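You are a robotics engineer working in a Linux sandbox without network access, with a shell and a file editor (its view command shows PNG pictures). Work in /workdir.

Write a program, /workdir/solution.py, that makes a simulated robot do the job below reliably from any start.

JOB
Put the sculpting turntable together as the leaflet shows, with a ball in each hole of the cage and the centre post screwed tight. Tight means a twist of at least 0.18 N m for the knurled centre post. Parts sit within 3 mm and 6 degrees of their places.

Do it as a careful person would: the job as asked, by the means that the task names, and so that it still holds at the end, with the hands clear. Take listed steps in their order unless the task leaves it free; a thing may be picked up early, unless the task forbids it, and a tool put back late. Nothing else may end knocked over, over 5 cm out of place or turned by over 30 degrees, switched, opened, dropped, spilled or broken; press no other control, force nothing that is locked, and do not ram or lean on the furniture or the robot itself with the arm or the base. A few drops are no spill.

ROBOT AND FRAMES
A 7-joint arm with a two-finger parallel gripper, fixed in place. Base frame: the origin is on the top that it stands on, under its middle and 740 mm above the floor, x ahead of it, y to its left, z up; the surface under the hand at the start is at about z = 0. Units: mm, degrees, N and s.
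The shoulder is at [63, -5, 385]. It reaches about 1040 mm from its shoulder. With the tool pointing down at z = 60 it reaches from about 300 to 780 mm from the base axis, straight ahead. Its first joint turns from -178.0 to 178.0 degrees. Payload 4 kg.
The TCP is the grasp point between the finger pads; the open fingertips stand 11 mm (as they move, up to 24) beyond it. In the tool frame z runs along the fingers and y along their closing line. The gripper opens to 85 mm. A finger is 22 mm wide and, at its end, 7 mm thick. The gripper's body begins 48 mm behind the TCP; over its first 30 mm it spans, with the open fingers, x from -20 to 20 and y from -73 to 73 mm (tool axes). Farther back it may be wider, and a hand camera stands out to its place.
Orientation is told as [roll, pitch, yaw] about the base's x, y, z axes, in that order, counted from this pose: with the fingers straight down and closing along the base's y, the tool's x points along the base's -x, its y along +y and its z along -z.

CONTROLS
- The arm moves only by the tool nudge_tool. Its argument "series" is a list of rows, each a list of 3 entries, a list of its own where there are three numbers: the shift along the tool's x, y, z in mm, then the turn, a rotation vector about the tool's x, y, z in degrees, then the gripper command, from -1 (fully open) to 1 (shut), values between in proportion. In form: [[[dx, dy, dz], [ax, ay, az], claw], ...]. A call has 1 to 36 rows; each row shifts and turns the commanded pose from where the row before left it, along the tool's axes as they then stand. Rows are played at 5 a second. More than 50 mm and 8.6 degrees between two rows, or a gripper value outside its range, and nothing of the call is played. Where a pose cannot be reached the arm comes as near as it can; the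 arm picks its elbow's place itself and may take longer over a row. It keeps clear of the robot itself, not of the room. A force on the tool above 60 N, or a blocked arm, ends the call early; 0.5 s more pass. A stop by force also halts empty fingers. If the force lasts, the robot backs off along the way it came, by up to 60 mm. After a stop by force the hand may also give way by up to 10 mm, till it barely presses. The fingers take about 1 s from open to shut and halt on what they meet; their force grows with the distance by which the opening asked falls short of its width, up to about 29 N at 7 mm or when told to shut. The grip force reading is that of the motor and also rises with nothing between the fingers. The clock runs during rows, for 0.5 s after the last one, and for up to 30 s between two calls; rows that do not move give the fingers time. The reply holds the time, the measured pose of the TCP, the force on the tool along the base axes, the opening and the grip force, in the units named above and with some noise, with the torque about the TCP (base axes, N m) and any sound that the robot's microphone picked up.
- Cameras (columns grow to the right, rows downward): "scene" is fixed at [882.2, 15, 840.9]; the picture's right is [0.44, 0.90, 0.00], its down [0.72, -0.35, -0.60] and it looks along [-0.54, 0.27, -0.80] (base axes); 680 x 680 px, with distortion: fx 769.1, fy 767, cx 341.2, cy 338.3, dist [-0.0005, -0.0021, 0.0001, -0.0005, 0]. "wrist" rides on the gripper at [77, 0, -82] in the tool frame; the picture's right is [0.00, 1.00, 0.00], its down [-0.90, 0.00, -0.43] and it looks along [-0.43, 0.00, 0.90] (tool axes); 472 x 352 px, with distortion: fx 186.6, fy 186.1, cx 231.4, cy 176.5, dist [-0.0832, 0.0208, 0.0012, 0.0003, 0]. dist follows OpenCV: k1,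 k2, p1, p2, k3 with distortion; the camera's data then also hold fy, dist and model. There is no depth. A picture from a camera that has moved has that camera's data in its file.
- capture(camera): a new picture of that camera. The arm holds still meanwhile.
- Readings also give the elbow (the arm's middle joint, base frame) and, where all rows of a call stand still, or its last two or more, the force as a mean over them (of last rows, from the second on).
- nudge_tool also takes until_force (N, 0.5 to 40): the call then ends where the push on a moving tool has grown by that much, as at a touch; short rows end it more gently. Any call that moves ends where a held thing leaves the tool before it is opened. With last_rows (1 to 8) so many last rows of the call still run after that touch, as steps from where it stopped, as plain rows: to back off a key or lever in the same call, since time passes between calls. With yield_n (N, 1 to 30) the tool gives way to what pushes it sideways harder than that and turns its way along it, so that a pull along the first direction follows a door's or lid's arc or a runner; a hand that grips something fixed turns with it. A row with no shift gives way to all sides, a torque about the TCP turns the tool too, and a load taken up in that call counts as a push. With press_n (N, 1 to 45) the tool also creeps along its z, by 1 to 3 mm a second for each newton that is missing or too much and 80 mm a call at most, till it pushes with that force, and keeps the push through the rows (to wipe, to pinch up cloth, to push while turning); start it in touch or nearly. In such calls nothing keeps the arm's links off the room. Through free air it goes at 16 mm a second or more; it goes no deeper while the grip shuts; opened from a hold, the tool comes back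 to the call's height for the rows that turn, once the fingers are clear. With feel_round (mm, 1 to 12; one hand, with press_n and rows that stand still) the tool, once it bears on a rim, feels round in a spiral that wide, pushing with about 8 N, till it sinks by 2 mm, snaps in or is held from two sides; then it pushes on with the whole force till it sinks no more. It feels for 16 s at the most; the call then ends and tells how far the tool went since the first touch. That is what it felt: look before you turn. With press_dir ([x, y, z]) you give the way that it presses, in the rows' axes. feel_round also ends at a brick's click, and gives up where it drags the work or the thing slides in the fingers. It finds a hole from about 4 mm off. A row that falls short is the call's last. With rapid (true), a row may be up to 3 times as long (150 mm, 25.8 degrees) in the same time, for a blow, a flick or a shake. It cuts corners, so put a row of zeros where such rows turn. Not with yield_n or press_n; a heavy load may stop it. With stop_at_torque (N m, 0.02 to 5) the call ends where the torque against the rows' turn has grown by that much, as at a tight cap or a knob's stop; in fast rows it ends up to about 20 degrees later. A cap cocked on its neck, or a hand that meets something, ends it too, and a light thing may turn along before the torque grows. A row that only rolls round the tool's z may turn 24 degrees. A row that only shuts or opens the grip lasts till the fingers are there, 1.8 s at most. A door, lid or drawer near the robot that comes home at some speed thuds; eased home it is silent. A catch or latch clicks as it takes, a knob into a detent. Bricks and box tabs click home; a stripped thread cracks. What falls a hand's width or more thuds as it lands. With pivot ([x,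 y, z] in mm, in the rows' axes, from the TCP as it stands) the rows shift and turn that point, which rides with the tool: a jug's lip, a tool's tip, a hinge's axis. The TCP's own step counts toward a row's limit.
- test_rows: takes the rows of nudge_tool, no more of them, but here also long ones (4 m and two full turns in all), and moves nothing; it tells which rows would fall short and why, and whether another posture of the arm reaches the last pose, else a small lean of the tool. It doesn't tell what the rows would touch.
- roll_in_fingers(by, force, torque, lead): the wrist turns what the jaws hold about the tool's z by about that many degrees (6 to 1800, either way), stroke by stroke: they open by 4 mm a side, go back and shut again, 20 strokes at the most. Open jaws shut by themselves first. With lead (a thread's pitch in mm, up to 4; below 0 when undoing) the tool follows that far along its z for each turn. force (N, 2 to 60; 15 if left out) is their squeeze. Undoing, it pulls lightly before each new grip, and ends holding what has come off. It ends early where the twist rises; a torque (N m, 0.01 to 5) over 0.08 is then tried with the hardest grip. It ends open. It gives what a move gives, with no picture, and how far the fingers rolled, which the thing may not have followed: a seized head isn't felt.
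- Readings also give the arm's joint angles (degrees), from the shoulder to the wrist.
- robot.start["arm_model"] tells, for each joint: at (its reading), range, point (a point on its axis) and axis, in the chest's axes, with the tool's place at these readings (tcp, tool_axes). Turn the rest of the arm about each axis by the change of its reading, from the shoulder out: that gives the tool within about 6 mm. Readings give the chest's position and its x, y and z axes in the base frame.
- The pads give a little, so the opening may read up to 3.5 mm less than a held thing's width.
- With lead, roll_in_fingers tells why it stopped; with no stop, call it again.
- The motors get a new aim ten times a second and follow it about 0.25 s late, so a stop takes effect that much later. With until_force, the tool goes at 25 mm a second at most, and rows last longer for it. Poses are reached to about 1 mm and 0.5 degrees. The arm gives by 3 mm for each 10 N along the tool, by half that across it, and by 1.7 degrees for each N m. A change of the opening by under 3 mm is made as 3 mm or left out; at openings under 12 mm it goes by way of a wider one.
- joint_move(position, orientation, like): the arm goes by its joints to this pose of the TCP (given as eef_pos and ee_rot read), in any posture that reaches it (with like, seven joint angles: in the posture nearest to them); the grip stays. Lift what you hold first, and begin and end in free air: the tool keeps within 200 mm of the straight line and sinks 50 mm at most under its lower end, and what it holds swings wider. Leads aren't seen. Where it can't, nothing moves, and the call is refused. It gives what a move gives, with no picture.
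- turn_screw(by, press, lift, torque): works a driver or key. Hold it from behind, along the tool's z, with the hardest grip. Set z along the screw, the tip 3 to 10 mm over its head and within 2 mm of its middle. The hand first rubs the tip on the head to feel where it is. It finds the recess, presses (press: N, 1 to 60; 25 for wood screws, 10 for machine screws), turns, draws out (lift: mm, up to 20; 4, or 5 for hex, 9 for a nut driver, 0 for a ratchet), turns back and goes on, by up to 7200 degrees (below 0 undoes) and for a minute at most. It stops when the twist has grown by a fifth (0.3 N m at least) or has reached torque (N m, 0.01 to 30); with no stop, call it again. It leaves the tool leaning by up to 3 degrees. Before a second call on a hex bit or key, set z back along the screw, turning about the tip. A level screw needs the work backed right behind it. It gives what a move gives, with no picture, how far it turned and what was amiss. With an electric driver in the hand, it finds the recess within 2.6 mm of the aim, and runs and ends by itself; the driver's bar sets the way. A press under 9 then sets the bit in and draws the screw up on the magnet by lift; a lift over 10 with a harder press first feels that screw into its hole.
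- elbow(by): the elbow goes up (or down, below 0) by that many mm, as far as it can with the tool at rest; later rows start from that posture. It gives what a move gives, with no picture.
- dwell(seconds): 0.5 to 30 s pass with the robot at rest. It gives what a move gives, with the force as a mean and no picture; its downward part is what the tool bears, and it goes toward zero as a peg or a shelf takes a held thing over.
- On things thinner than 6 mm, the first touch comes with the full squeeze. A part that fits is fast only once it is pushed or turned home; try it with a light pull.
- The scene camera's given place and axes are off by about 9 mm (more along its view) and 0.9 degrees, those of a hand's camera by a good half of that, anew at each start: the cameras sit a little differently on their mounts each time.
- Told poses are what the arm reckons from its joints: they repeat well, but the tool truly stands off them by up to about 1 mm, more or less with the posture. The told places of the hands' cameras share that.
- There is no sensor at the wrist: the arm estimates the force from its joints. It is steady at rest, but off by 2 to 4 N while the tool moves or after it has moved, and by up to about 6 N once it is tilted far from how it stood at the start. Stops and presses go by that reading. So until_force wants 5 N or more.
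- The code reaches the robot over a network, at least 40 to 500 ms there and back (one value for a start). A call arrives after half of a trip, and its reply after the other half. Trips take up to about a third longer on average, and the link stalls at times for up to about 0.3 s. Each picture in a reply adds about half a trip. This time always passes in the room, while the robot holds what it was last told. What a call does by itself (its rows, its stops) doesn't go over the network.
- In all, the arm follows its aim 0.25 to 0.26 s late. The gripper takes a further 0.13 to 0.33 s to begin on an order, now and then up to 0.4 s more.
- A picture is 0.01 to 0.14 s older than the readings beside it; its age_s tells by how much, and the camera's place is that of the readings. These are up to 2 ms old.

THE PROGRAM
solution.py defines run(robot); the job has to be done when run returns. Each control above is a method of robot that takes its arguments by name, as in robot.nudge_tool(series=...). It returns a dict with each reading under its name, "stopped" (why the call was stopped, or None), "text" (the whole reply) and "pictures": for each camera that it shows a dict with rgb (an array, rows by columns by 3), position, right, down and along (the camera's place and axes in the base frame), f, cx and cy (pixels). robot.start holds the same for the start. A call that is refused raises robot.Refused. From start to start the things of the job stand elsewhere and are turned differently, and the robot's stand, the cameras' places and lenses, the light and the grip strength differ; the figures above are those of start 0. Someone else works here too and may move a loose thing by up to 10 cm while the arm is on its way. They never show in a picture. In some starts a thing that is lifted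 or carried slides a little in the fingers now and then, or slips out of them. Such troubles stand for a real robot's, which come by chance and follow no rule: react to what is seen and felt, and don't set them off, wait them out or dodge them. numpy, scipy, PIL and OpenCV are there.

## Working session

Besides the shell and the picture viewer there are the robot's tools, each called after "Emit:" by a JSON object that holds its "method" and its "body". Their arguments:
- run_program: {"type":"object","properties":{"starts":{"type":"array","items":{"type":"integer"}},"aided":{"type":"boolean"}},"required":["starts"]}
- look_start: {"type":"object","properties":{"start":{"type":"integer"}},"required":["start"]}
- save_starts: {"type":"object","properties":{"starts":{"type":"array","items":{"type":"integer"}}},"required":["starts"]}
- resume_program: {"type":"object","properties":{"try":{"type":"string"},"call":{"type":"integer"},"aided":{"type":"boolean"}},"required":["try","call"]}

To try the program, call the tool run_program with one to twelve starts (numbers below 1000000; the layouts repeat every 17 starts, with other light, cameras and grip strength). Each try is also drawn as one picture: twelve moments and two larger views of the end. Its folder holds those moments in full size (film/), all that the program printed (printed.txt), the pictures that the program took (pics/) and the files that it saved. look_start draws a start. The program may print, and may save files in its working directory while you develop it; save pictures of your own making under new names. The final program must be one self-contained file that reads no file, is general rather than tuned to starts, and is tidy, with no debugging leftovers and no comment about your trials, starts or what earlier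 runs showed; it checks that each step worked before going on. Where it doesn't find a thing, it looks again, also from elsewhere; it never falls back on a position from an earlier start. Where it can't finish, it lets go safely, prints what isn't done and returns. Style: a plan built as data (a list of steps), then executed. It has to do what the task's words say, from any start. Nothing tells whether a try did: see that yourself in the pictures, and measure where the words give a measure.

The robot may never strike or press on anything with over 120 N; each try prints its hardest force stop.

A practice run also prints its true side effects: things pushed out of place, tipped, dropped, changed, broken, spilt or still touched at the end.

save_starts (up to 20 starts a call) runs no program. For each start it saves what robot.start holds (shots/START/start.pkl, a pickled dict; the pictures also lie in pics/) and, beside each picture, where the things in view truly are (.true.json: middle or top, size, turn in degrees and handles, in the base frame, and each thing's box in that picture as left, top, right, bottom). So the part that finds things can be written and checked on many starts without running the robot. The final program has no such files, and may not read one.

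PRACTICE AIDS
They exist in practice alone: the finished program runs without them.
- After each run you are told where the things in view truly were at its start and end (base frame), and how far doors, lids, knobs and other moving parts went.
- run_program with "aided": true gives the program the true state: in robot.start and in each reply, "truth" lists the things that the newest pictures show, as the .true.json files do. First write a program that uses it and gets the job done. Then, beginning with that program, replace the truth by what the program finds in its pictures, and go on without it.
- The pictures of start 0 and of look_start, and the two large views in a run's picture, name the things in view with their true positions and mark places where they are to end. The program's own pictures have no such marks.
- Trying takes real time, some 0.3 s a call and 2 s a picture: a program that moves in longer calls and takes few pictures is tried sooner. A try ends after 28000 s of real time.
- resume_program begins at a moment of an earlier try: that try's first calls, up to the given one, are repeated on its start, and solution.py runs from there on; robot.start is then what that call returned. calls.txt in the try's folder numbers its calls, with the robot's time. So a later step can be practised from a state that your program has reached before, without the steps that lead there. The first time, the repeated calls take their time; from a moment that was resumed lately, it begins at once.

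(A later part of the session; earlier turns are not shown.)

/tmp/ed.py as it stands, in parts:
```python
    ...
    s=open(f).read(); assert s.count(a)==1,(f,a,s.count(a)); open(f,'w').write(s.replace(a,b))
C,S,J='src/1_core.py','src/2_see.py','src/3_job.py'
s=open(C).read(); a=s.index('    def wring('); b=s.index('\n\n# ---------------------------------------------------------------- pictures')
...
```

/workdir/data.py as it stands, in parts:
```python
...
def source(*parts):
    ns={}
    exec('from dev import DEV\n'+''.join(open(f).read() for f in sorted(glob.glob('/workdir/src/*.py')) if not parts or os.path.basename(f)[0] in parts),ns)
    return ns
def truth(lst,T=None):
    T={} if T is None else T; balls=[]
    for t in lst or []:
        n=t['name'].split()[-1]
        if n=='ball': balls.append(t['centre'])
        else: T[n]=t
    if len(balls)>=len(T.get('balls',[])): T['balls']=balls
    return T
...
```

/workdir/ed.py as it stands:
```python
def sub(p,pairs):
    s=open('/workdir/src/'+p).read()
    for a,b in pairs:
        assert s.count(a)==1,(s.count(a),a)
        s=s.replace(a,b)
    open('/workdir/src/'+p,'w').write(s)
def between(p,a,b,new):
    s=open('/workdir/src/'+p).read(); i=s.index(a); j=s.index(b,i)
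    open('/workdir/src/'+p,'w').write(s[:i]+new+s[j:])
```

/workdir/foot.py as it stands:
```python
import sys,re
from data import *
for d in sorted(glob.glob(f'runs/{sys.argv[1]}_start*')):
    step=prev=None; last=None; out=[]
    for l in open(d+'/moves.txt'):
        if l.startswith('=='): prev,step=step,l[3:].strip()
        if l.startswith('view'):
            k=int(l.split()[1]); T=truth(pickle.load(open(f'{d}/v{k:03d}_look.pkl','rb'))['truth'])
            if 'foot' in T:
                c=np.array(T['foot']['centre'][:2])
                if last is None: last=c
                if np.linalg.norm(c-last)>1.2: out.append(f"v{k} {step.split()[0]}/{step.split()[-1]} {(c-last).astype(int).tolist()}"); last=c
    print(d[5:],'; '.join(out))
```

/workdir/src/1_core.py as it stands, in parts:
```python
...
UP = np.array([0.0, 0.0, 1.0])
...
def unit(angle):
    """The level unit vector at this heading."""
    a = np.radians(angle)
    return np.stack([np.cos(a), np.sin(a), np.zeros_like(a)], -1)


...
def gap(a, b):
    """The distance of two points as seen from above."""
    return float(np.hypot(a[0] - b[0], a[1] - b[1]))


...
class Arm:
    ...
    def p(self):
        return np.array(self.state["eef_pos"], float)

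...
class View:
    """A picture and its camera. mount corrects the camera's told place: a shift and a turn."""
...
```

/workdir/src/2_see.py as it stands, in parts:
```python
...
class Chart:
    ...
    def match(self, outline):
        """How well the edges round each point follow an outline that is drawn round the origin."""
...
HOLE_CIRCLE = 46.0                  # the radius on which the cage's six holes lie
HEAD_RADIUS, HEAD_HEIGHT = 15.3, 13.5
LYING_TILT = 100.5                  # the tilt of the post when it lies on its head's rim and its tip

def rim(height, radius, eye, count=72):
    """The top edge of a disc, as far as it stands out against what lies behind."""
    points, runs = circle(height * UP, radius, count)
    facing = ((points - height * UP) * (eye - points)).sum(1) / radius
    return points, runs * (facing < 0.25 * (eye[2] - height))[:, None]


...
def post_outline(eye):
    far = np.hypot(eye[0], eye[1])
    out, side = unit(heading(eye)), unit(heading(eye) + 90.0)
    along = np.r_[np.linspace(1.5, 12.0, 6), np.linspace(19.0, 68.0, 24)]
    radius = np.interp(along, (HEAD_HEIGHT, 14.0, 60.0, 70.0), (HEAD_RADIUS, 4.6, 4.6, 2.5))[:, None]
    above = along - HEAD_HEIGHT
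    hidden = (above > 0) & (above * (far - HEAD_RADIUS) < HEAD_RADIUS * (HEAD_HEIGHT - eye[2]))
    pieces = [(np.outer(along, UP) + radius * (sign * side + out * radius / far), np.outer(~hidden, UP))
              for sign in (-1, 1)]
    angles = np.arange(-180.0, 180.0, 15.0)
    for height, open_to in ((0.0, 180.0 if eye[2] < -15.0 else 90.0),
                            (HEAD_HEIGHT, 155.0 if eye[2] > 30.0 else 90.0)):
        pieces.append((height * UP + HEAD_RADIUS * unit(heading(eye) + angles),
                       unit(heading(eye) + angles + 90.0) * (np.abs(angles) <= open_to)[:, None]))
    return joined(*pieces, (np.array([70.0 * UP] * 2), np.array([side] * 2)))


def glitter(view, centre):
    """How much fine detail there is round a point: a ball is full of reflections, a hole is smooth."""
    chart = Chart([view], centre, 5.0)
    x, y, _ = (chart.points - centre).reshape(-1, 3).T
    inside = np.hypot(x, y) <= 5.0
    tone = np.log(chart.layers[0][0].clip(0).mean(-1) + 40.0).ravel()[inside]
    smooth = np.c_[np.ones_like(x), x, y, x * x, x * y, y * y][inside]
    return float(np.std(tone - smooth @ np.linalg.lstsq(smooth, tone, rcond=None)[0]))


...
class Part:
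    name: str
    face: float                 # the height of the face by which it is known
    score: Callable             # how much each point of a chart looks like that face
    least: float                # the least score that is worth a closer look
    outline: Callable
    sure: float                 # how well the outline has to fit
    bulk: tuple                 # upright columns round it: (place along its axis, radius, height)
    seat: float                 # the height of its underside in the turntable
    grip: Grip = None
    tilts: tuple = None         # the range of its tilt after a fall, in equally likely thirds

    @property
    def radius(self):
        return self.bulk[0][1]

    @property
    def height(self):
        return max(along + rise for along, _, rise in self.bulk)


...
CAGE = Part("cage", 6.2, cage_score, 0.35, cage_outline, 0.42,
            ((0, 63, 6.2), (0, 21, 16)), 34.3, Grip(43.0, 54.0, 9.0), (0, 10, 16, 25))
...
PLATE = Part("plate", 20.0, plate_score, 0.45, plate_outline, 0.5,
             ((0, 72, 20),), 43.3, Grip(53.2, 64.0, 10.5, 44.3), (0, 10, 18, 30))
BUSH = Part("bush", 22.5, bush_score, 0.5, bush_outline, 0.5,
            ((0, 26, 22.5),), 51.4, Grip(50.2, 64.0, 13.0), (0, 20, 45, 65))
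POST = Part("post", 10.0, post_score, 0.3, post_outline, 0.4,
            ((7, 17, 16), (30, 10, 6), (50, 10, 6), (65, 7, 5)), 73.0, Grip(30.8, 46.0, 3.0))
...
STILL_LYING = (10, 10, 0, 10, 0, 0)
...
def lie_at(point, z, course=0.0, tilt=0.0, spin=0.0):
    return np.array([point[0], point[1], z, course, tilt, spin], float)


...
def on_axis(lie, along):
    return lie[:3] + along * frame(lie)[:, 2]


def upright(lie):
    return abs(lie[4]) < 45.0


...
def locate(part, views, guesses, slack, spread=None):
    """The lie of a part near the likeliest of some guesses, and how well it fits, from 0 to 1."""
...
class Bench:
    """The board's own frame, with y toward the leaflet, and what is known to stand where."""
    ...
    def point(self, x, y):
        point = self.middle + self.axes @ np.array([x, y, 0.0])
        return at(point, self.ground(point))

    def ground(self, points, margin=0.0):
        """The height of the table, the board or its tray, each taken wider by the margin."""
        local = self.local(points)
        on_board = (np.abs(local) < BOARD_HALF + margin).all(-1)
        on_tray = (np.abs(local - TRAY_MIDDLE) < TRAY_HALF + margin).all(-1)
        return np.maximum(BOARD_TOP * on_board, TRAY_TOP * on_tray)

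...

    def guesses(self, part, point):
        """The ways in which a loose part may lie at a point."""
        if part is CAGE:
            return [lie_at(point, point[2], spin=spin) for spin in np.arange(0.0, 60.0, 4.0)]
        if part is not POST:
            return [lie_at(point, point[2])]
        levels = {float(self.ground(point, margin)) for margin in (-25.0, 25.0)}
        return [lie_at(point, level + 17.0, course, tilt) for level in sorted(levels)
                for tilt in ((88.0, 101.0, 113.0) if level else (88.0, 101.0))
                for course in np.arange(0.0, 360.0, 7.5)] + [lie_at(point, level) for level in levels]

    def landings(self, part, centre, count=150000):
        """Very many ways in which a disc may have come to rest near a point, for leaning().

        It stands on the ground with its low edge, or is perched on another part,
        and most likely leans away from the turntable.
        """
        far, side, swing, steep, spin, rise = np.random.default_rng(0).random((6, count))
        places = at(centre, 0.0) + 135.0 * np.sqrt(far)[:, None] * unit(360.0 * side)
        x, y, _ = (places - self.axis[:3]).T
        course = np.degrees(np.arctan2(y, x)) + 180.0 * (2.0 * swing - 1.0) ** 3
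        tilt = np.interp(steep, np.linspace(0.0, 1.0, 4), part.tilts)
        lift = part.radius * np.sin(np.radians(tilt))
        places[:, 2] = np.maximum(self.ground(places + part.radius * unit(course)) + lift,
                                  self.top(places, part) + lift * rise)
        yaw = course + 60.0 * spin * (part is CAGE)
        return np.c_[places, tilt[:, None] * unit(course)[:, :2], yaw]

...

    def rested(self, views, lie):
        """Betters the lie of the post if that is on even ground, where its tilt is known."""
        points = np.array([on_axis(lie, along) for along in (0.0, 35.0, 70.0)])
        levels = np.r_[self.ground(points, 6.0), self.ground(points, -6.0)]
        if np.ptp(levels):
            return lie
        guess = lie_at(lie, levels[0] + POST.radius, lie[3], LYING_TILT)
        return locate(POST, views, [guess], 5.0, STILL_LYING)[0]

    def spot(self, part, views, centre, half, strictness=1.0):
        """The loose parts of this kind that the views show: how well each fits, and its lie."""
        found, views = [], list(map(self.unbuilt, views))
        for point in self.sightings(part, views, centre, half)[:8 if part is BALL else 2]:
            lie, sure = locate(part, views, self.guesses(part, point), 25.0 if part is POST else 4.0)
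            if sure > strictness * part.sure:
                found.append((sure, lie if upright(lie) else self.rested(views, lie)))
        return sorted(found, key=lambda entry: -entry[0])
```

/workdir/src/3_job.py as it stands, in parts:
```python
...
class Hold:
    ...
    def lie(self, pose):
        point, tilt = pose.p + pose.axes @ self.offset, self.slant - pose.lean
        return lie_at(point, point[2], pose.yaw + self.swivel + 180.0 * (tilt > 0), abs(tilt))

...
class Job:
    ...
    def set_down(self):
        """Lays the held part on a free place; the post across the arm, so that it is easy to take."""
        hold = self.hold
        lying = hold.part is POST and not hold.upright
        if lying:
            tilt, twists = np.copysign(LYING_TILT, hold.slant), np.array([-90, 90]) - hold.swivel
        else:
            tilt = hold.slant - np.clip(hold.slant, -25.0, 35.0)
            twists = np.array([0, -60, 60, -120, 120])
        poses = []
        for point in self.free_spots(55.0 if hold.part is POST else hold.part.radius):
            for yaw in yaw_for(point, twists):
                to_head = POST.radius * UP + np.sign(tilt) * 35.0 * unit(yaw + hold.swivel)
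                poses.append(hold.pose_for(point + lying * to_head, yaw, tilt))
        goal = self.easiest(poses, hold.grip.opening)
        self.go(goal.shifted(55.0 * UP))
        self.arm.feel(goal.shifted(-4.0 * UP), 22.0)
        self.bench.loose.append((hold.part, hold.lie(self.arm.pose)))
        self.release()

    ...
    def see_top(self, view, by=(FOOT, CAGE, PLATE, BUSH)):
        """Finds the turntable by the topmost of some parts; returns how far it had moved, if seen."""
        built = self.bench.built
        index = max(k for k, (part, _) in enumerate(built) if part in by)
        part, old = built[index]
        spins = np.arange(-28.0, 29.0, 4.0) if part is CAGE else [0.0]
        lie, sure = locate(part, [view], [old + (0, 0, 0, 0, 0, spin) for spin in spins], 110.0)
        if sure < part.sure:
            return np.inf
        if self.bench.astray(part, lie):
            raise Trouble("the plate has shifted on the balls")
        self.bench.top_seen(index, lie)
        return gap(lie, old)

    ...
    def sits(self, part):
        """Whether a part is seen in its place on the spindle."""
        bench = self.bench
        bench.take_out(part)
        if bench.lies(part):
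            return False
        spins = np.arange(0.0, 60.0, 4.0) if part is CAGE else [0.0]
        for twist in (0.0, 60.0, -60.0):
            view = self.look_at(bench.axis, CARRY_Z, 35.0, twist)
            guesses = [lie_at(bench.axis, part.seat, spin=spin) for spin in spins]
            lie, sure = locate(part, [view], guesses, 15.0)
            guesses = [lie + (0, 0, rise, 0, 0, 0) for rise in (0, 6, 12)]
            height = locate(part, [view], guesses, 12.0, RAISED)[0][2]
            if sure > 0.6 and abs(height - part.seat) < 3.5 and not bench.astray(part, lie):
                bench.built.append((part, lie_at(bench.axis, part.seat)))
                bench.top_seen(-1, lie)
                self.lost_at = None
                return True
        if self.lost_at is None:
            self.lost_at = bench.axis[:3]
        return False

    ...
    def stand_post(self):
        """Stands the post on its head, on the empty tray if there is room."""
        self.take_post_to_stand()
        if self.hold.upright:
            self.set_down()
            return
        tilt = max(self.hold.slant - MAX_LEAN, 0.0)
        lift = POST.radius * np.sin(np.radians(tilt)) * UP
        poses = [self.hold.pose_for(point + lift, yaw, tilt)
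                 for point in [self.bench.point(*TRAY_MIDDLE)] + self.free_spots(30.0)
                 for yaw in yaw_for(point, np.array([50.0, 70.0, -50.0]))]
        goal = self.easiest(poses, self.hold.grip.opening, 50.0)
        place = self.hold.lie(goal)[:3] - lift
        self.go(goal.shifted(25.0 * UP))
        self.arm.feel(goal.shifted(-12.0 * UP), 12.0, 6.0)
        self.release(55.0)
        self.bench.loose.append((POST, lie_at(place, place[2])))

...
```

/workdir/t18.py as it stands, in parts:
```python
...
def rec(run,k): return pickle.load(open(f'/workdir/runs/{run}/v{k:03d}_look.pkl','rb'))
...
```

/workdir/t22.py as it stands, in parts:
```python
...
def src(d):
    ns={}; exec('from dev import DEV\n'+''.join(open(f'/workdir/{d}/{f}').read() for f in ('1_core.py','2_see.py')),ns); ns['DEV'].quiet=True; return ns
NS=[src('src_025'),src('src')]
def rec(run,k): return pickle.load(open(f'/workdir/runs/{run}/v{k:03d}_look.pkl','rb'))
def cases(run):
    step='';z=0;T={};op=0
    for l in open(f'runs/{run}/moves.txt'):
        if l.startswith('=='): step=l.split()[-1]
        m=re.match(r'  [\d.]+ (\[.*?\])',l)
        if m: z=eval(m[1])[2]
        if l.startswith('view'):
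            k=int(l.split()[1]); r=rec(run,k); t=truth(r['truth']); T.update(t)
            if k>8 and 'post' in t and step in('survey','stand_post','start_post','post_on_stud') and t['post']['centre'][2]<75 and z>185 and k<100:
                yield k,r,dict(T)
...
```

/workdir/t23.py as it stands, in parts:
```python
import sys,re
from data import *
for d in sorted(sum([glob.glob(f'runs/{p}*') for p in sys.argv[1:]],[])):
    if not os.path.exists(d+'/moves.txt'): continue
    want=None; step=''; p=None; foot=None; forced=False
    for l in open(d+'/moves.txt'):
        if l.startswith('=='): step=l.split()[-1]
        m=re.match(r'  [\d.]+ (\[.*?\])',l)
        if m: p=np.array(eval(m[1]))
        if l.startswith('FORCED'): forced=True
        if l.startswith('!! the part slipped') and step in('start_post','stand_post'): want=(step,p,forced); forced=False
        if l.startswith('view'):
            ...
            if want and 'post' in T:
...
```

Emit:
{"method": "run_program", "body": {"starts": [59,66,67,68], "aided": true}}

```text
start 59: the program ran to its end; ended at 935 s after 418 calls; force stops 0; side effects: none; picture: runs/027_start59/film.png
truly, at the start (base frame, mm): white ball cage middle [195.0, 223.0, 20.0], turned 0.0 degrees; steel ball middle [515.0, 168.0, 31.0], turned 0.0 degrees; steel ball middle [560.0, 168.0, 31.0], turned 0.0 degrees; steel ball middle [605.0, 168.0, 31.0], turned 0.0 degrees; steel ball middle [515.0, 218.0, 31.0], turned 0.0 degrees; steel ball middle [560.0, 218.0, 31.0], turned 0.0 degrees; steel ball middle [605.0, 218.0, 31.0], turned 0.0 degrees; aluminium turntable plate middle [585.0, 333.0, 22.0], turned 0.0 degrees; bronze bush middle [368.0, 384.0, 23.0], turned -154.0 degrees; knurled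 centre post middle [97.0, 345.0, 23.0], turned 45.0 degrees; turntable leaflet middle [381.0, 535.0, 133.0], turned 0.0 degrees; blue turntable foot middle [380.0, 268.0, 48.0], turned 0.0 degrees; turntable parts board middle [380.0, 268.0, 12.0], turned 0.0 degrees
truly, at the end (base frame, mm): aluminium turntable plate middle [381.0, 268.0, 53.0], turned 3.0 degrees; bronze bush middle [381.0, 268.0, 62.0], turned -179.0 degrees; knurled centre post middle [381.0, 268.0, 108.0], turned 91.0 degrees; blue turntable foot middle [381.0, 268.0, 48.0], turned -4.0 degrees; turntable parts board middle [380.0, 268.0, 12.0], turned 0.0 degrees; turntable leaflet middle [381.0, 535.0, 133.0], turned 0.0 degrees
cage over the spindle: the part slipped out of the fingers
centre post stood on its head: the part slipped out of the fingers
centre post onto the stud: the part slipped out of the fingers
centre post onto the stud: the part slipped out of the fingers
The post bore a twist of 0.39 N m.
The turntable is put together.

start 66: the program ran to its end; ended at 1150 s after 506 calls; force stops 0; side effects: none; picture: runs/027_start66/film.png
truly, at the start (base frame, mm): white ball cage middle [195.0, 273.0, 20.0], turned 0.0 degrees; steel ball middle [515.0, 218.0, 31.0], turned 0.0 degrees; steel ball middle [560.0, 218.0, 31.0], turned 0.0 degrees; steel ball middle [605.0, 218.0, 31.0], turned 0.0 degrees; steel ball middle [515.0, 268.0, 31.0], turned 0.0 degrees; steel ball middle [560.0, 268.0, 31.0], turned 0.0 degrees; steel ball middle [605.0, 268.0, 31.0], turned 0.0 degrees; aluminium turntable plate middle [585.0, 383.0, 22.0], turned 0.0 degrees; bronze bush middle [224.0, 431.0, 23.0], turned 38.0 degrees; knurled centre post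 middle [117.0, 431.0, 23.0], turned 165.0 degrees; turntable leaflet middle [380.0, 585.0, 133.0], turned 0.0 degrees; blue turntable foot middle [380.0, 318.0, 48.0], turned 0.0 degrees; turntable parts board middle [380.0, 318.0, 12.0], turned 0.0 degrees
truly, at the end (base frame, mm): aluminium turntable plate middle [380.0, 318.0, 53.0], turned 149.0 degrees; bronze bush middle [381.0, 317.0, 62.0], turned 14.0 degrees; knurled centre post middle [380.0, 317.0, 108.0], turned 30.0 degrees; blue turntable foot middle [380.0, 317.0, 48.0], turned -1.0 degrees; turntable parts board middle [380.0, 318.0, 12.0], turned 0.0 degrees; turntable leaflet middle [380.0, 585.0, 133.0], turned 0.0 degrees
plate onto the balls: the part slipped out of the fingers
plate onto the balls: the plate lay askew and has been laid flat
centre post stood on its head: the part slipped out of the fingers
centre post stood on its head: the part slipped out of the fingers
centre post stood on its head: the part slipped out of the fingers
centre post onto the stud: the part slipped out of the fingers
The post bore a twist of 0.32 N m.
The turntable is put together.

start 67: the program ran to its end; ended at 1928 s after 898 calls; force stops 0; side effects: none; picture: runs/027_start67/film.png
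truly, at the start (base frame, mm): white ball cage middle [195.0, 273.0, 20.0], turned 0.0 degrees; steel ball middle [515.0, 218.0, 31.0], turned 0.0 degrees; steel ball middle [560.0, 218.0, 31.0], turned 0.0 degrees; steel ball middle [605.0, 218.0, 31.0], turned 0.0 degrees; steel ball middle [515.0, 268.0, 31.0], turned 0.0 degrees; steel ball middle [560.0, 268.0, 31.0], turned 0.0 degrees; steel ball middle [605.0, 268.0, 31.0], turned 0.0 degrees; aluminium turntable plate middle [536.0, 376.0, 22.0], turned -2.0 degrees; bronze bush middle [180.0, 427.0, 23.0], turned -179.0 degrees; knurled centre post middle [81.0, 423.0, 18.0], turned -154.0 degrees; turntable leaflet middle [380.0, 585.0, 133.0], turned 0.0 degrees; blue turntable foot middle [380.0, 318.0, 48.0], turned 0.0 degrees; turntable parts board middle [380.0, 318.0, 12.0], turned 0.0 degrees
truly, at the end (base frame, mm): white ball cage middle [377.0, 317.0, 42.0], turned -22.0 degrees; aluminium turntable plate middle [378.0, 317.0, 53.0], turned 2.0 degrees; bronze bush middle [378.0, 316.0, 62.0], turned 155.0 degrees; knurled centre post middle [378.0, 317.0, 108.0], turned 144.0 degrees; blue turntable foot middle [378.0, 317.0, 48.0], turned -2.0 degrees; turntable parts board middle [380.0, 318.0, 12.0], turned 0.0 degrees; turntable leaflet middle [380.0, 585.0, 133.0], turned 0.0 degrees
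centre post stood on its head: the part slipped out of the fingers
centre post stood on its head: the part slipped out of the fingers
centre post stood on its head: the post is not to be found
centre post stood on its head: the part slipped out of the fingers
centre post onto the stud: the part slipped out of the fingers
The post bore a twist of 0.33 N m.
The turntable is put together.

start 68: the program ran to its end; ended at 822 s after 386 calls; force stops 0; side effects: none; picture: runs/027_start68/film.png
truly, at the start (base frame, mm): white ball cage middle [195.0, 273.0, 20.0], turned 0.0 degrees; steel ball middle [515.0, 218.0, 31.0], turned 0.0 degrees; steel ball middle [560.0, 218.0, 31.0], turned 0.0 degrees; steel ball middle [605.0, 218.0, 31.0], turned 0.0 degrees; steel ball middle [515.0, 268.0, 31.0], turned 0.0 degrees; steel ball middle [560.0, 268.0, 31.0], turned 0.0 degrees; steel ball middle [605.0, 268.0, 31.0], turned 0.0 degrees; aluminium turntable plate middle [569.0, 381.0, 22.0], turned -15.0 degrees; bronze bush middle [298.0, 437.0, 23.0], turned -4.0 degrees; knurled centre post middle [113.0, 447.0, 23.0], turned -20.0 degrees; blue turntable foot middle [380.0, 318.0, 48.0], turned 0.0 degrees; turntable parts board middle [380.0, 318.0, 12.0], turned 0.0 degrees; turntable leaflet middle [380.0, 585.0, 133.0], turned 0.0 degrees
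truly, at the end (base frame, mm): aluminium turntable plate middle [380.0, 317.0, 53.0], turned -11.0 degrees; bronze bush middle [381.0, 317.0, 62.0], turned -24.0 degrees; knurled centre post middle [381.0, 317.0, 108.0], turned 96.0 degrees; blue turntable foot middle [381.0, 317.0, 48.0], turned -2.0 degrees; turntable parts board middle [380.0, 318.0, 12.0], turned 0.0 degrees; turntable leaflet middle [380.0, 585.0, 133.0], turned 0.0 degrees
centre post stood on its head: the part slipped out of the fingers
centre post stood on its head: the part slipped out of the fingers
centre post onto the stud: the part slipped out of the fingers
The post bore a twist of 0.35 N m.
The turntable is put together.
```

```bash
cd /workdir; python3 t23.py 027; python3 foot.py 027; grep -h '^hold post' runs/027_*/moves.txt | tr '\n' ' '; echo; sed -n '/stand_post/,$p' runs/027_start67/moves.txt | grep -v '^  [0-9]\|^sighting' | sed -E 's/ +/ /g; s/match /m/; s/share /s/; s/ true tilt.*//; s/^view ([0-9]+) look/v\1/' | awk '/FORCED/{c++} c==2' | cut -c1-90 | head -70 | tr '\n' ';'
```

```text
027_start59 stand_post forced hand r 119 z 140 -> r 121 z 23.0 tilt 100 moved 8
027_start59 start_post forced hand r 53 z 139 -> r 163 z 47.0 tilt 0 moved 135
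027_start59 start_post forced hand r 95 z 140 -> r 93 z 47.0 tilt 0 moved 3
027_start66 stand_post forced hand r 80 z 140 -> r 129 z 23.0 tilt 100 moved 58
027_start66 stand_post forced hand r 105 z 140 -> r 95 z 23.0 tilt 100 moved 14
027_start66 stand_post NATURAL hand r 167 z 140 -> r 177 z 47.0 tilt 0 moved 11
027_start66 start_post forced hand r 87 z 140 -> r 108 z 23.0 tilt 100 moved 60
027_start67 stand_post forced hand r 124 z 140 -> r 154 z 23.0 tilt 100 moved 33
027_start67 stand_post forced hand r 71 z 140 -> r 94 z 46.0 tilt 50 moved 27
027_start67 stand_post NATURAL hand r 117 z 68 -> r 200 z 47.0 tilt 0 moved 96
027_start67 start_post forced hand r 79 z 141 -> r 120 z 23.0 tilt 100 moved 41
027_start68 stand_post forced hand r 84 z 140 -> r 126 z 23.0 tilt 100 moved 44
027_start68 stand_post forced hand r 106 z 140 -> r 135 z 23.0 tilt 100 moved 37
027_start68 start_post forced hand r 84 z 140 -> r 121 z 29.0 tilt 86 moved 37
027_start59 
027_start66 v86 centre/post_on_stud [1, -1]
027_start67 v193 centre/post_tight [-2, -1]
027_start68 v64 centre/post_on_stud [2, -1]
hold post [-32.6   0.   23.3] 82.0 hold post [-31.6   0.   10. ] 100.6 hold post [-32.3   0.   22.8] 82.0 hold post [ 0.1  0.  26.2] -0.2 hold post [ 0.4  0.  27.9] 0.2 hold post [-1.2  0.  26.9] 0.0 hold post [-32.2   0.   22.6] 81.7 hold post [-32.1   0.   10.8] 100.3 hold post [-33.2   0.   22.8] 82.2 hold post [-6.7  0.  14.5] 100.5 hold post [-33.1   0.   22.9] 82.2 hold post [-0.4  0.  27.2] 0.0 hold post [-0.7  0.  27.2] 0.0 hold post [-0.1 -8.  29.6] 90.0 hold post [-32.7   0.   23.1] 82.2 hold post [-0.3  0.  26.1] 0.0 hold post [-0.7 -8.  31.3] 90.0 hold post [-33.1   0.   23.9] 82.0 hold post [-33.    0.   22.1] 82.1 hold post [-6.6  0.  13.8] 100.5 hold post [-0.1  0.  26.9] 0.1 hold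 post [ 0.   0.  27.3] -0.0 hold post [-32.5   0.   23.3] 81.9 hold post [-0.7  0.  26.9] 0.1 hold post [-32.8   0.   21.5] 81.8 hold post [-32.2   0.   22. ] 82.0 hold post [-32.8   0.   21.8] 81.5 hold post [-0.3  0.  26.6] 0.1 hold post [-32.7   0.   23.6] 87.1 hold post [-0.   0.  25.7] 0.1 
FORCED DROP [10.0, 'near', 90];!! the part slipped out of the fingers;== centre post stood on its head recover;== centre post stood on its head post_stands;== centre post stood on its head stand_post;v49;lie post [287.6 390.8 29.1 334. 81. 0. ] m0.43 s0.52 ERR [ 5.7 -8.3 -11.5];lie post [287.1 391.1 29. 329.6 100.5 0. ] m0.42 s0.46 ERR [ 3.8 -10.3 -23.4];v50;v51;lie post [287.4 391.2 27. 333.5 85.5 0. ] m0.45 s0.39 ERR [ 5.6 -8.3 -16.3];lie post [284.6 392.6 29. 334.4 100.5 0. ] m0.42 s0.28 ERR [ 2.7 -6.2 -23.4];v52;lie post [285.2 396.7 29. 335.2 100.5 0. ] m0.30 s0.33 ERR [ 3.4 -1.7 -23.4];v53;v54;lie post [283.1 392.2 28.6 331. 110.6 0. ] m0.46 s0.36 ERR [ -1.3 -7.7 -29.7];lie post [283.6 393.3 29. 328.3 100.5 0. ] m0.43 s0.50 ERR [ -0.2 -8.8 -23.4];v55;lie post [288.5 397.7 29. 324.4 100.5 0. ] m0.18 s0.27 ERR [ 3.5 -6.3 -23.4];v56;v57;lie post [282.7 392.8 27.6 328.9 104.9 0. ] m0.43 s0.58 ERR [ -1.4 -8.7 -27.4];lie post [283.2 393.2 29. 329.6 100.5 0. ] m0.43 s0.57 ERR [ -0.1 -8.2 -23.4];v58;lie post [284.9 393.7 29. 328.1 100.5 0. ] m0.20 s0.39 ERR [ 1.2 -8.5 -23.4];v59;v60;lie post [284.2 392.6 27. 325. 112.2 0. ] m0.45 s0.52 ERR [ -2.2 -10. -32.2];lie post [283.2 394.4 29. 327.7 100.5 0. ] m0.43 s0.49 ERR [ -0.7 -8. -23.4];v61;lie post [284.6 393.7 29. 330.5 100.5 0. ] m0.19 s0.41 ERR [ 1.6 -7.2 -23.4];v62;v63;lie post [282.6 392.3 27. 328.7 104.6 0. ] m0.42 s0.48 ERR [ -1.5 -9.2 -27.8];lie post [282.4 393.2 29. 329.5 100.5 0. ] m0.43 s0.48 ERR [ -0.9 -8.2 -23.4];v64;lie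 post [284.4 394. 29. 328.8 100.5 0. ] m0.21 s0.43 ERR [ 0.9 -7.9 -23.4];v65;v66;lie post [283.7 392.2 27. 327.3 111.5 0. ] m0.43 s0.60 ERR [ -1.9 -9.4 -31.8];lie post [283. 393.1 29. 330.1 100.5 0. ] m0.41 s0.51 ERR [ -0.2 -8.1 -23.4];v67;lie post [283.4 389.7 28.2 353.8 81. 0. ] m0.39 s0.74 ERR [ 4.8 2. -12.3];lie post [282.4 389.5 29. 359.2 100.5 0. ] m0.35 s0.69 ERR [ 3.8 5. -23.4];lie post [336.9 389.6 29.2 177.5 109.3 0. ] m0.35 s0.63 ERR [ -9.1 7. -28.3];lie post [344.6 389.9 29. 179.9 100.5 0. ] m0.31 s0.58 ERR [ -2.8 5.9 -23.4];v68;v69;lie post [283.4 393.7 27. 328.2 105.7 0. ] m0.47 s0.40 ERR [ -0.9 -8. -28.5];lie post [283.5 393.7 29. 330.5 100.5 0. ] m0.46 s0.37 ERR [ 0.4 -7.3 -23.4];v70;lie post [285.7 393.5 29. 328.2 100.5 0. ] m0.21 s0.38 ERR [ 1.9 -8.6 -23.4];v71;v72;lie post [284. 392.3 27. 326.1 111.7 0. ] m0.44 s0.54 ERR [ -2. -9.8 -32. ];lie post [284.2 394.2 29. 327.5 100.5 0. ] m0.44 s0.41 ERR [ 0.2 -8.3 -23.4];v73;lie post [285.2 394.2 29. 325.5 100.5 0. ] m0.18 s0.43 ERR [ 0.6 -9.2 -23.4];v74;v75;lie post [283.9 392.7 27. 325.6 110.5 0. ] m0.47 s0.51 ERR [ -2. -9.9 -31.2];lie post [283.9 394.2 29. 327.6 100.5 0. ] m0.45 s0.44 ERR [ -0. -8.2 -23.4];v76;lie post [285. 393.9 29. 328.5 100.5 0. ] m0.20 s0.46 ERR [ 1.4 -8.1 -23.4];v77;v78;lie post [283.4 392.3 27. 327.9 106.7 0. ] m0.47 s0.54 ERR [ -1.2 -9.5 -29.1];lie post [283.4 393.5 29. 328.8 100.5 0. ] m0.44 s0.47 ERR [ -0.2 -8.4 -23.4];v79;
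```

```bash
cd /workdir; python3 - <<'E'
from ed import *
between('2_see.py','''        levels = {float(self.ground(point, margin))''','    def landings','''        levels = {float(self.ground(point, margin)) for margin in (-25.0, 25.0)}
        tilts = (88.0, 101.0, 113.0) + (PROPPED if gap(point, self.axis) < 140.0 else ())
        return [lie_at(point, level + POST.radius * np.sin(np.radians(min(tilt, 90.0))), course, tilt)
                for level, tilt, course in product(levels, tilts, np.arange(0.0, 360.0, 7.5))
                if level or tilt < 110.0] + [lie_at(point, level) for level in levels]

''')
sub('2_see.py',[
("        if np.ptp(levels):\n","        if np.ptp(levels) or lie[4] < 75.0:\n"),
("found.append((sure, lie if upright(lie) else self.rested(views, lie)))","found.append((sure, self.rested(views, lie)))"),
('"""Betters the lie of the post if that is on even ground, where its tilt is known."""','"""Betters the lie of a post that lies flat on even ground, where its tilt is known."""'),
("\n\n\ndef rim(","\nPROPPED = (52.0, 65.0)              # its tilts when its pin leans on the turntable\n\n\ndef rim("),
])
E
cat > t24.py <<'E'
import sys
from data import *
ns=source(); globals().update(ns); DEV.quiet=True
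import t18
def work(a):
    run,ks=a
    mount=t18.rec(run,12)['mount']; foot=np.array(truth(t18.rec(run,6)['truth'])['foot']['centre'],float)
    B=Bench([View(r['pic'],mount,r['hand']) for r in [t18.rec(run,k) for k in range(1,5)]],lie_at(foot,12))
    B.built+=[(P,lie_at(foot,P.seat)) for P in (CAGE,PLATE,BUSH)]
    R=[t18.rec(run,k) for k in ks]; V=[View(r['pic'],r['mount'],r['hand']) for r in R]; T={}
    for r in R: truth(r['truth'],T)
    t=T['post']; f=B.spot(POST,V,np.array(t['centre'],float),130.)
    return run,ks,t['tilt'],[(round(s,2),l[3:5].round().tolist(),(on_axis(l,35)-t['centre']).round().tolist()) for s,l in f]
from multiprocessing import Pool
A=[('027_start67',k) for k in ((49,),(50,51),(53,54),(67,),(68,69))]+[('025_start59',(64,)),('026_start59',(74,75)),('025_start57',(79,)),('025_start57',(80,)),('025_start58',(61,62)),('025_start60',(71,))]
for r in Pool(2).map(work,A): print(r)
E
python3 t24.py
```

```text
('027_start67', (49,), 50, [(0.52, [347.0, 58.0], [2.0, 1.0, -3.0])])
('027_start67', (50, 51), 50, [(0.57, [345.0, 48.0], [-1.0, 0.0, 2.0])])
('027_start67', (53, 54), 50, [(0.58, [345.0, 48.0], [-1.0, 0.0, 2.0])])
('027_start67', (67,), 50, [(0.65, [347.0, 59.0], [3.0, -0.0, -4.0]), (0.59, [345.0, 54.0], [4.0, -1.0, -0.0])])
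('027_start67', (68, 69), 50, [(0.57, [345.0, 51.0], [-1.0, 0.0, -0.0])])
('025_start59', (64,), 100, [(0.64, [93.0, 100.0], [-1.0, -1.0, -0.0])])
('026_start59', (74, 75), 100, [(0.59, [25.0, 100.0], [-1.0, -1.0, -0.0])])
('025_start57', (79,), 0, [(0.63, [0.0, 0.0], [-2.0, -0.0, 0.0]), (0.51, [124.0, 86.0], [13.0, -23.0, -15.0])])
('025_start57', (80,), 0, [(0.48, [250.0, 60.0], [-3.0, 3.0, 9.0]), (0.46, [109.0, 108.0], [23.0, -22.0, -31.0])])
('025_start58', (61, 62), 88, [(0.5, [238.0, 94.0], [1.0, 2.0, -3.0])])
('025_start60', (71,), 87, [(0.58, [-3.0, 94.0], [59.0, 22.0, -3.0]), (0.51, [0.0, 103.0], [38.0, 24.0, -8.0])])
```

```bash
cd /workdir; cp -r src src_027; python3 - <<'E'
from ed import *
between('2_see.py','''    def guesses(self''','    def landings','''    def guesses(self, part, point):
        """The ways in which a loose part may lie at a point, in groups of like ones."""
        if part is not POST:
            return [[lie_at(point, point[2], spin=spin) for spin in part.spins]]
        levels = {float(self.ground(point, margin)) for margin in (-25.0, 25.0)}
        kinds = [(88.0, 101.0, 113.0)] + [PROPPED] * (gap(point, self.axis) < 140.0)
        return [[lie_at(point, level) for level in levels]] + [
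            [lie_at(point, level + POST.radius * np.sin(np.radians(tilt)), course, tilt)
             for level, tilt, course in product(levels, tilts, np.arange(0.0, 360.0, 7.5))
             if level or tilt < 110.0] for tilts in kinds]

''')
sub('2_see.py',[
('''            lie, sure = locate(part, views, self.guesses(part, point), 25.0 if part is POST else 4.0)
''','''            lie, sure = max((locate(part, views, guesses, 25.0 if part is POST else 4.0)
                             for guesses in self.guesses(part, point)), key=lambda fitted: fitted[1])
'''),
('''    @property
    def height(self):''','''    @property
    def spins(self):
        """The turns about its axis in which it looks different."""
        return np.arange(-28.0, 29.0, 4.0) if self is CAGE else [0.0]

    @property
    def height(self):'''),
])
sub('3_job.py',[
('''        spins = np.arange(-28.0, 29.0, 4.0) if part is CAGE else [0.0]
        lie, sure = locate(part, [view], [old + (0, 0, 0, 0, 0, spin) for spin in spins], 110.0)
''','''        guesses = [old + (0, 0, 0, 0, 0, spin) for spin in part.spins]
        lie, sure = locate(part, [view], guesses, 110.0)
'''),
('''        spins = np.arange(0.0, 60.0, 4.0) if part is CAGE else [0.0]
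''',''),
("spin=spin) for spin in spins]","spin=spin) for spin in part.spins]"),
])
E
python3 t24.py; sed -i "s/src('src_025')/src('src_027')/; s/and z>185 and k<100/and z>90 and k<100 and op>-1/" t22.py; python3 - <<'E'
s=open('/workdir/t22.py').read()
s=s.replace("if k>8 and 'post' in t and","if k>8 and 'post' in t and np.linalg.norm(np.array(t['post']['centre'][:2])-r['pic']['position'][:2])<200 and (z>185 or z<115) and")
open('/workdir/t22.py','w').write(s)
E
timeout 560 python3 t22.py 025_start6 027_start6[68] 019_start3[034] | cut -c1-220
```

```text
('027_start67', (49,), 50, [(0.52, [347.0, 58.0], [2.0, 1.0, -3.0])])
('027_start67', (50, 51), 50, [(0.58, [345.0, 48.0], [-1.0, 0.0, 2.0])])
('027_start67', (53, 54), 50, [(0.58, [345.0, 48.0], [-1.0, 0.0, 2.0])])
('027_start67', (67,), 50, [(0.66, [347.0, 59.0], [3.0, -0.0, -4.0]), (0.59, [345.0, 54.0], [4.0, -1.0, -0.0])])
('027_start67', (68, 69), 50, [(0.56, [345.0, 51.0], [-1.0, 0.0, -0.0])])
('025_start59', (64,), 100, [(0.63, [93.0, 100.0], [-1.0, -1.0, -0.0])])
('026_start59', (74, 75), 100, [(0.6, [26.0, 100.0], [-1.0, -1.0, -0.0])])
('025_start57', (79,), 0, [(0.69, [0.0, 0.0], [-2.0, -0.0, 0.0]), (0.51, [124.0, 86.0], [13.0, -23.0, -15.0])])
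('025_start57', (80,), 0, [(0.64, [0.0, 0.0], [-1.0, -0.0, 0.0]), (0.46, [110.0, 95.0], [13.0, -14.0, -11.0])])
('025_start58', (61, 62), 88, [(0.51, [238.0, 94.0], [1.0, 2.0, -3.0])])
('025_start60', (71,), 87, [(0.59, [350.0, 120.0], [38.0, 10.0, -19.0]), (0.58, [-5.0, 98.0], [59.0, 21.0, -5.0])])
125 true>=.4 118 true>=.28 119 false>=.4 14 false>=.28 19
125 true>=.4 113 true>=.28 115 false>=.4 19 false>=.28 24
['019_start34', 43, [(0.54, True, [-296, 150])], [(0.57, False, [-304, 144])], [-264, 133]]
['025_start60', 83, [(0.48, True, [124, -109]), (0.4, False, [120, -128])], [(0.46, False, [122, -108]), (0.41, False, [120, -128])], [115, -137]]
['025_start62', 63, [(0.63, True, [205, -102])], [(0.63, False, [204, -102])], [204, -66]]
['027_start68', 9, [(0.53, True, [-299, 139])], [(0.46, False, [-299, 148])], [-267, 130]]
['027_start68', 55, [(0.48, True, [78, -37])], [(0.51, False, [61, -33])], [110, -49]]
```

```bash
cd /workdir; python3 - <<'E'
from ed import *
between('2_see.py','''    def guesses(self''','    def landings','''    def guesses(self, part, point):
        """The ways in which a loose part may lie at a point; the rare ones are a group apart."""
        def tilted(tilts):
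            return [lie_at(point, level + POST.radius * np.sin(np.radians(tilt)), course, tilt)
                    for level, tilt, course in product(levels, tilts, np.arange(0.0, 360.0, 7.5))
                    if level or tilt < 110.0]

        if part is not POST:
            return [[lie_at(point, point[2], spin=spin) for spin in part.spins]]
        levels = {float(self.ground(point, margin)) for margin in (-25.0, 25.0)}
        usual = tilted((88.0, 101.0, 113.0)) + [lie_at(point, level) for level in levels]
        return [usual, tilted(PROPPED)] if gap(point, self.axis) < 140.0 else [usual]

''')
E
python3 t24.py;timeout 560 python3 t22.py 025_start6 027_start6[68] 019_start3[034] | cut -c1-220
```

```text
('027_start67', (49,), 50, [(0.52, [347.0, 58.0], [2.0, 1.0, -3.0])])
('027_start67', (50, 51), 50, [(0.58, [345.0, 48.0], [-1.0, 0.0, 2.0])])
('027_start67', (53, 54), 50, [(0.58, [345.0, 48.0], [-1.0, 0.0, 2.0])])
('027_start67', (67,), 50, [(0.66, [347.0, 59.0], [3.0, -0.0, -4.0]), (0.59, [345.0, 54.0], [4.0, -1.0, -0.0])])
('027_start67', (68, 69), 50, [(0.56, [345.0, 51.0], [-1.0, 0.0, -0.0])])
('025_start59', (64,), 100, [(0.63, [93.0, 100.0], [-1.0, -1.0, -0.0])])
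('026_start59', (74, 75), 100, [(0.6, [26.0, 100.0], [-1.0, -1.0, -0.0])])
('025_start57', (79,), 0, [(0.63, [0.0, 0.0], [-2.0, -0.0, 0.0]), (0.51, [124.0, 86.0], [13.0, -23.0, -15.0])])
('025_start57', (80,), 0, [(0.59, [0.0, 0.0], [-1.0, -0.0, -0.0]), (0.46, [110.0, 95.0], [13.0, -14.0, -11.0])])
('025_start58', (61, 62), 88, [(0.51, [238.0, 94.0], [1.0, 2.0, -3.0])])
('025_start60', (71,), 87, [(0.59, [350.0, 120.0], [38.0, 10.0, -19.0]), (0.58, [-5.0, 98.0], [59.0, 21.0, -5.0])])
125 true>=.4 118 true>=.28 119 false>=.4 14 false>=.28 19
125 true>=.4 113 true>=.28 115 false>=.4 19 false>=.28 24
['019_start34', 43, [(0.54, True, [-296, 150])], [(0.57, False, [-304, 144])], [-264, 133]]
['025_start60', 83, [(0.48, True, [124, -109]), (0.4, False, [120, -128])], [(0.46, False, [122, -108]), (0.41, False, [120, -128])], [115, -137]]
['025_start62', 63, [(0.63, True, [205, -102])], [(0.63, False, [204, -102])], [204, -66]]
['027_start68', 9, [(0.53, True, [-299, 139])], [(0.46, False, [-299, 148])], [-267, 130]]
['027_start68', 55, [(0.48, True, [78, -37])], [(0.51, False, [61, -33])], [110, -49]]
```

```bash
cd /workdir; python3 - <<'E'
from ed import *
sub('2_see.py',[
("lie_at(point, level + POST.radius * np.sin(np.radians(tilt)), course, tilt)","lie_at(point, level + post_lift(tilt), course, tilt)"),
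("levels[0] + POST.radius, lie[3]","levels[0] + post_lift(LYING_TILT), lie[3]"),
('''def glitter(''','''def post_lift(tilt):
    """How high the middle of the post's underside is when its head rests on its rim."""
    tilt = np.radians(tilt)
    return HEAD_RADIUS * np.sin(tilt) + HEAD_HEIGHT * max(-np.cos(tilt), 0.0)


def glitter('''),
])
sub('3_job.py',[
("to_head = POST.radius * UP +","to_head = post_lift(LYING_TILT) * UP +"),
("lift = POST.radius * np.sin(np.radians(tilt)) * UP","lift = post_lift(tilt) * UP"),
])
E
python3 t24.py;timeout 560 python3 t22.py 025_start6 027_start6[68] 019_start3[034] | cut -c1-220
```

```text
('027_start67', (49,), 50, [(0.53, [347.0, 58.0], [2.0, 0.0, -4.0])])
('027_start67', (50, 51), 50, [(0.56, [345.0, 49.0], [-1.0, 0.0, 1.0])])
('027_start67', (53, 54), 50, [(0.59, [346.0, 47.0], [-2.0, 1.0, 2.0])])
('027_start67', (67,), 50, [(0.66, [347.0, 59.0], [3.0, 0.0, -4.0]), (0.59, [344.0, 53.0], [3.0, -1.0, -1.0])])
('027_start67', (68, 69), 50, [(0.55, [344.0, 51.0], [-1.0, -0.0, -1.0])])
('025_start59', (64,), 100, [(0.63, [93.0, 100.0], [-0.0, -1.0, 0.0])])
('026_start59', (74, 75), 100, [(0.59, [25.0, 100.0], [-0.0, -1.0, 0.0])])
('025_start57', (79,), 0, [(0.64, [0.0, 0.0], [-2.0, -0.0, 0.0]), (0.52, [123.0, 88.0], [14.0, -25.0, -18.0])])
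('025_start57', (80,), 0, [(0.6, [0.0, 0.0], [-1.0, -0.0, -0.0]), (0.49, [106.0, 108.0], [23.0, -27.0, -28.0])])
('025_start58', (61, 62), 88, [(0.5, [238.0, 94.0], [1.0, 2.0, -3.0])])
('025_start60', (71,), 87, [(0.52, [-5.0, 101.0], [45.0, 18.0, -8.0]), (0.52, [9.0, 85.0], [27.0, 28.0, 2.0])])
125 true>=.4 118 true>=.28 119 false>=.4 14 false>=.28 19
125 true>=.4 114 true>=.28 116 false>=.4 19 false>=.28 22
['019_start34', 43, [(0.54, True, [-296, 150])], [(0.57, False, [-304, 144])], [-264, 133]]
['025_start60', 81, [(0.44, True, [133, -112])], [(0.39, False, [117, -111])], [115, -137]]
['025_start62', 42, [(0.66, False, [-333, 59]), (0.45, False, [-560, 200])], [(0.66, True, [-333, 56]), (0.44, False, [-560, 200])], [-333, 55]]
['025_start62', 52, [(0.5, True, [-115, 14])], [(0.49, False, [-113, 5])], [-137, 30]]
['025_start62', 61, [(0.47, True, [204, -98]), (0.43, False, [219, -42])], [(0.51, False, [204, -113]), (0.35, True, [207, -35])], [204, -66]]
['027_start68', 43, [(0.71, True, [-28, 150])], [(0.67, False, [-35, 150])], [-4, 127]]
```

```bash
cd /workdir; cat > t26.py <<'E'
# the post's two-view inspection offline: old source against new
import sys,re,time
from t22 import *
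NS[0]=src('src_025')
def pairs(run):
    z=0;T={};prev=[];
    for l in open(f'runs/{run}/moves.txt'):
        m=re.match(r'  [\d.]+ (\[.*?\])',l)
        if m: z=eval(m[1])[2]
        elif l.startswith('view'):
            k=int(l.split()[1]); r=rec(run,k); t=truth(r['truth']); T.update(t); prev.append((k,r,z,'post' in t))
        else:
            if l.startswith('sighting post') and len(prev)>=2 and all(p[2]<125 for p in prev[-2:]) and prev[-1][3] and prev[-1][0]<100 and T['post']['tilt']>60: yield prev[-2:],dict(T)
            prev=[]
def work2(run):
    out=[]; B0=[None,None]
    for P,T in list(pairs(run))[:4]:
        row=[run,P[0][0],T['post']['tilt']]
        for j,ns in enumerate(NS):
            if B0[j] is None:
                mount=rec(run,12)['mount']; foot=np.array(truth(rec(run,6)['truth'])['foot']['centre'],float)
                B0[j]=B=ns['Bench']([ns['View'](q['pic'],mount,q['hand']) for q in [rec(run,i) for i in range(1,5)]],ns['lie_at'](foot,12))
                B.built+=[(ns[n],ns['lie_at'](foot,ns[n].seat)) for n in ('CAGE','PLATE','BUSH')]
            V=[ns['View'](r['pic'],r['mount'],r['hand']) for _,r,_,_ in P]; c=np.array(T['post']['centre'],float)
            f=B0[j].spot(ns['POST'],V,c,130.,0.7)
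            row.append((round(f[0][0],2),round(f[0][1][4]),(ns['on_axis'](f[0][1],35)-c).round(1)) if f else (0,0,np.ones(3)*99))
        out.append(row)
    return out
if __name__=='__main__':
    from multiprocessing import Pool
    runs=sorted(os.path.basename(d) for p in sys.argv[1:] for d in glob.glob(f'runs/{p}*'))
    R=sum(Pool(2).map(work2,runs,1),[])
    for j in (3,4):
        E=np.array([r[j][2] for r in R]); print(len(R),'xy',np.percentile(np.hypot(*E[:,:2].T),(50,90,97)).round(1),'z',np.percentile(abs(E[:,2]),(50,90,97)).round(1),'sure',np.percentile([r[j][0] for r in R],(3,10,50)))
    for r in R:
        if np.hypot(*r[4][2][:2])>4 or abs(r[4][2][2])>2.5 or r[4][0]<0.45: print(r)
E
timeout 570 python3 t26.py 017 019 025_start5[789] 025_start6 026 027 | sed 's/array//g'
```

```text
90 xy [1.3 2.5 5.7] z [0.8 2.9 6.6] sure [0.43  0.489 0.57 ]
90 xy [1.2 2.  2.4] z [0.1 0.8 2.8] sure [0.47  0.499 0.56 ]
['017_start4', 39, 104, (0.51, 101, ([ 1.1,  0.1, -0.4])), (0.51, 106, ([-0.2, -1.3, -2.9]))]
['019_start33', 44, 87, (0.5, 90, ([ 0.8, -1.4, -3.1])), (0.51, 89, ([ 1. , -1.5, -4.2]))]
['025_start61', 39, 100, (0.49, 99, ([-1.1, -0.7,  1.1])), (0.46, 105, ([-0.5,  1.4, -2.8]))]
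['027_start67', 39, 87, (0.51, 86, ([ 0.1, -0.2, -0.7])), (0.56, 90, ([-0.4, -1. , -5. ]))]
```

```bash
cd /workdir; python3 - <<'E'
from ed import *
between('2_see.py','''    def rested(self''','    def spot','''    def resting(self, lie, margin):
        """How the post rests at a place: on its head's rim and on the ground under its pin."""
        along = np.r_[HEAD_HEIGHT / 2, np.linspace(20.0, 70.0, 21)]
        ground = self.ground(lie[:3] + np.outer(along, unit(lie[3])), margin)
        tilt = LYING_TILT
        for _ in range(3):
            z = ground[0] + post_lift(tilt)
            tilt = np.degrees(np.arccos(np.max((ground + PIN_RADIUS - z)[1:] / along[1:])))
        return lie_at(lie, z, lie[3], tilt)

    def rested(self, views, lie):
        """Betters the lie of a lying post, if the ground leaves no doubt about its tilt."""
        one, other = (self.resting(lie, margin) for margin in (-4.0, 4.0))
        if lie[4] < 75.0 or np.abs(one - other).max() > 5.0:
            return lie
        return locate(POST, views, [(one + other) / 2], 5.0, STILL_LYING)[0]

''')
sub('2_see.py',[
("HEAD_RADIUS, HEAD_HEIGHT = 15.3, 13.5","HEAD_RADIUS, HEAD_HEIGHT, PIN_RADIUS = 15.3, 13.5, 4.6"),
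("(HEAD_RADIUS, 4.6, 4.6, 2.5)","(HEAD_RADIUS, PIN_RADIUS, PIN_RADIUS, 2.5)"),
])
E
timeout 570 python3 t26.py 017 019 025_start5[789] 025_start6 026 027 | sed 's/array//g'
```

```text
90 xy [1.3 2.5 5.7] z [0.8 2.9 6.6] sure [0.43  0.489 0.57 ]
90 xy [1.2 2.  2.4] z [0.1 0.6 1. ] sure [0.47  0.499 0.56 ]
['019_start44', 42, 100, (0.6, 106, ([ 1.6, -5.3, -2.7])), (0.58, 101, ([ 0.1, -4.1,  0.1]))]
```

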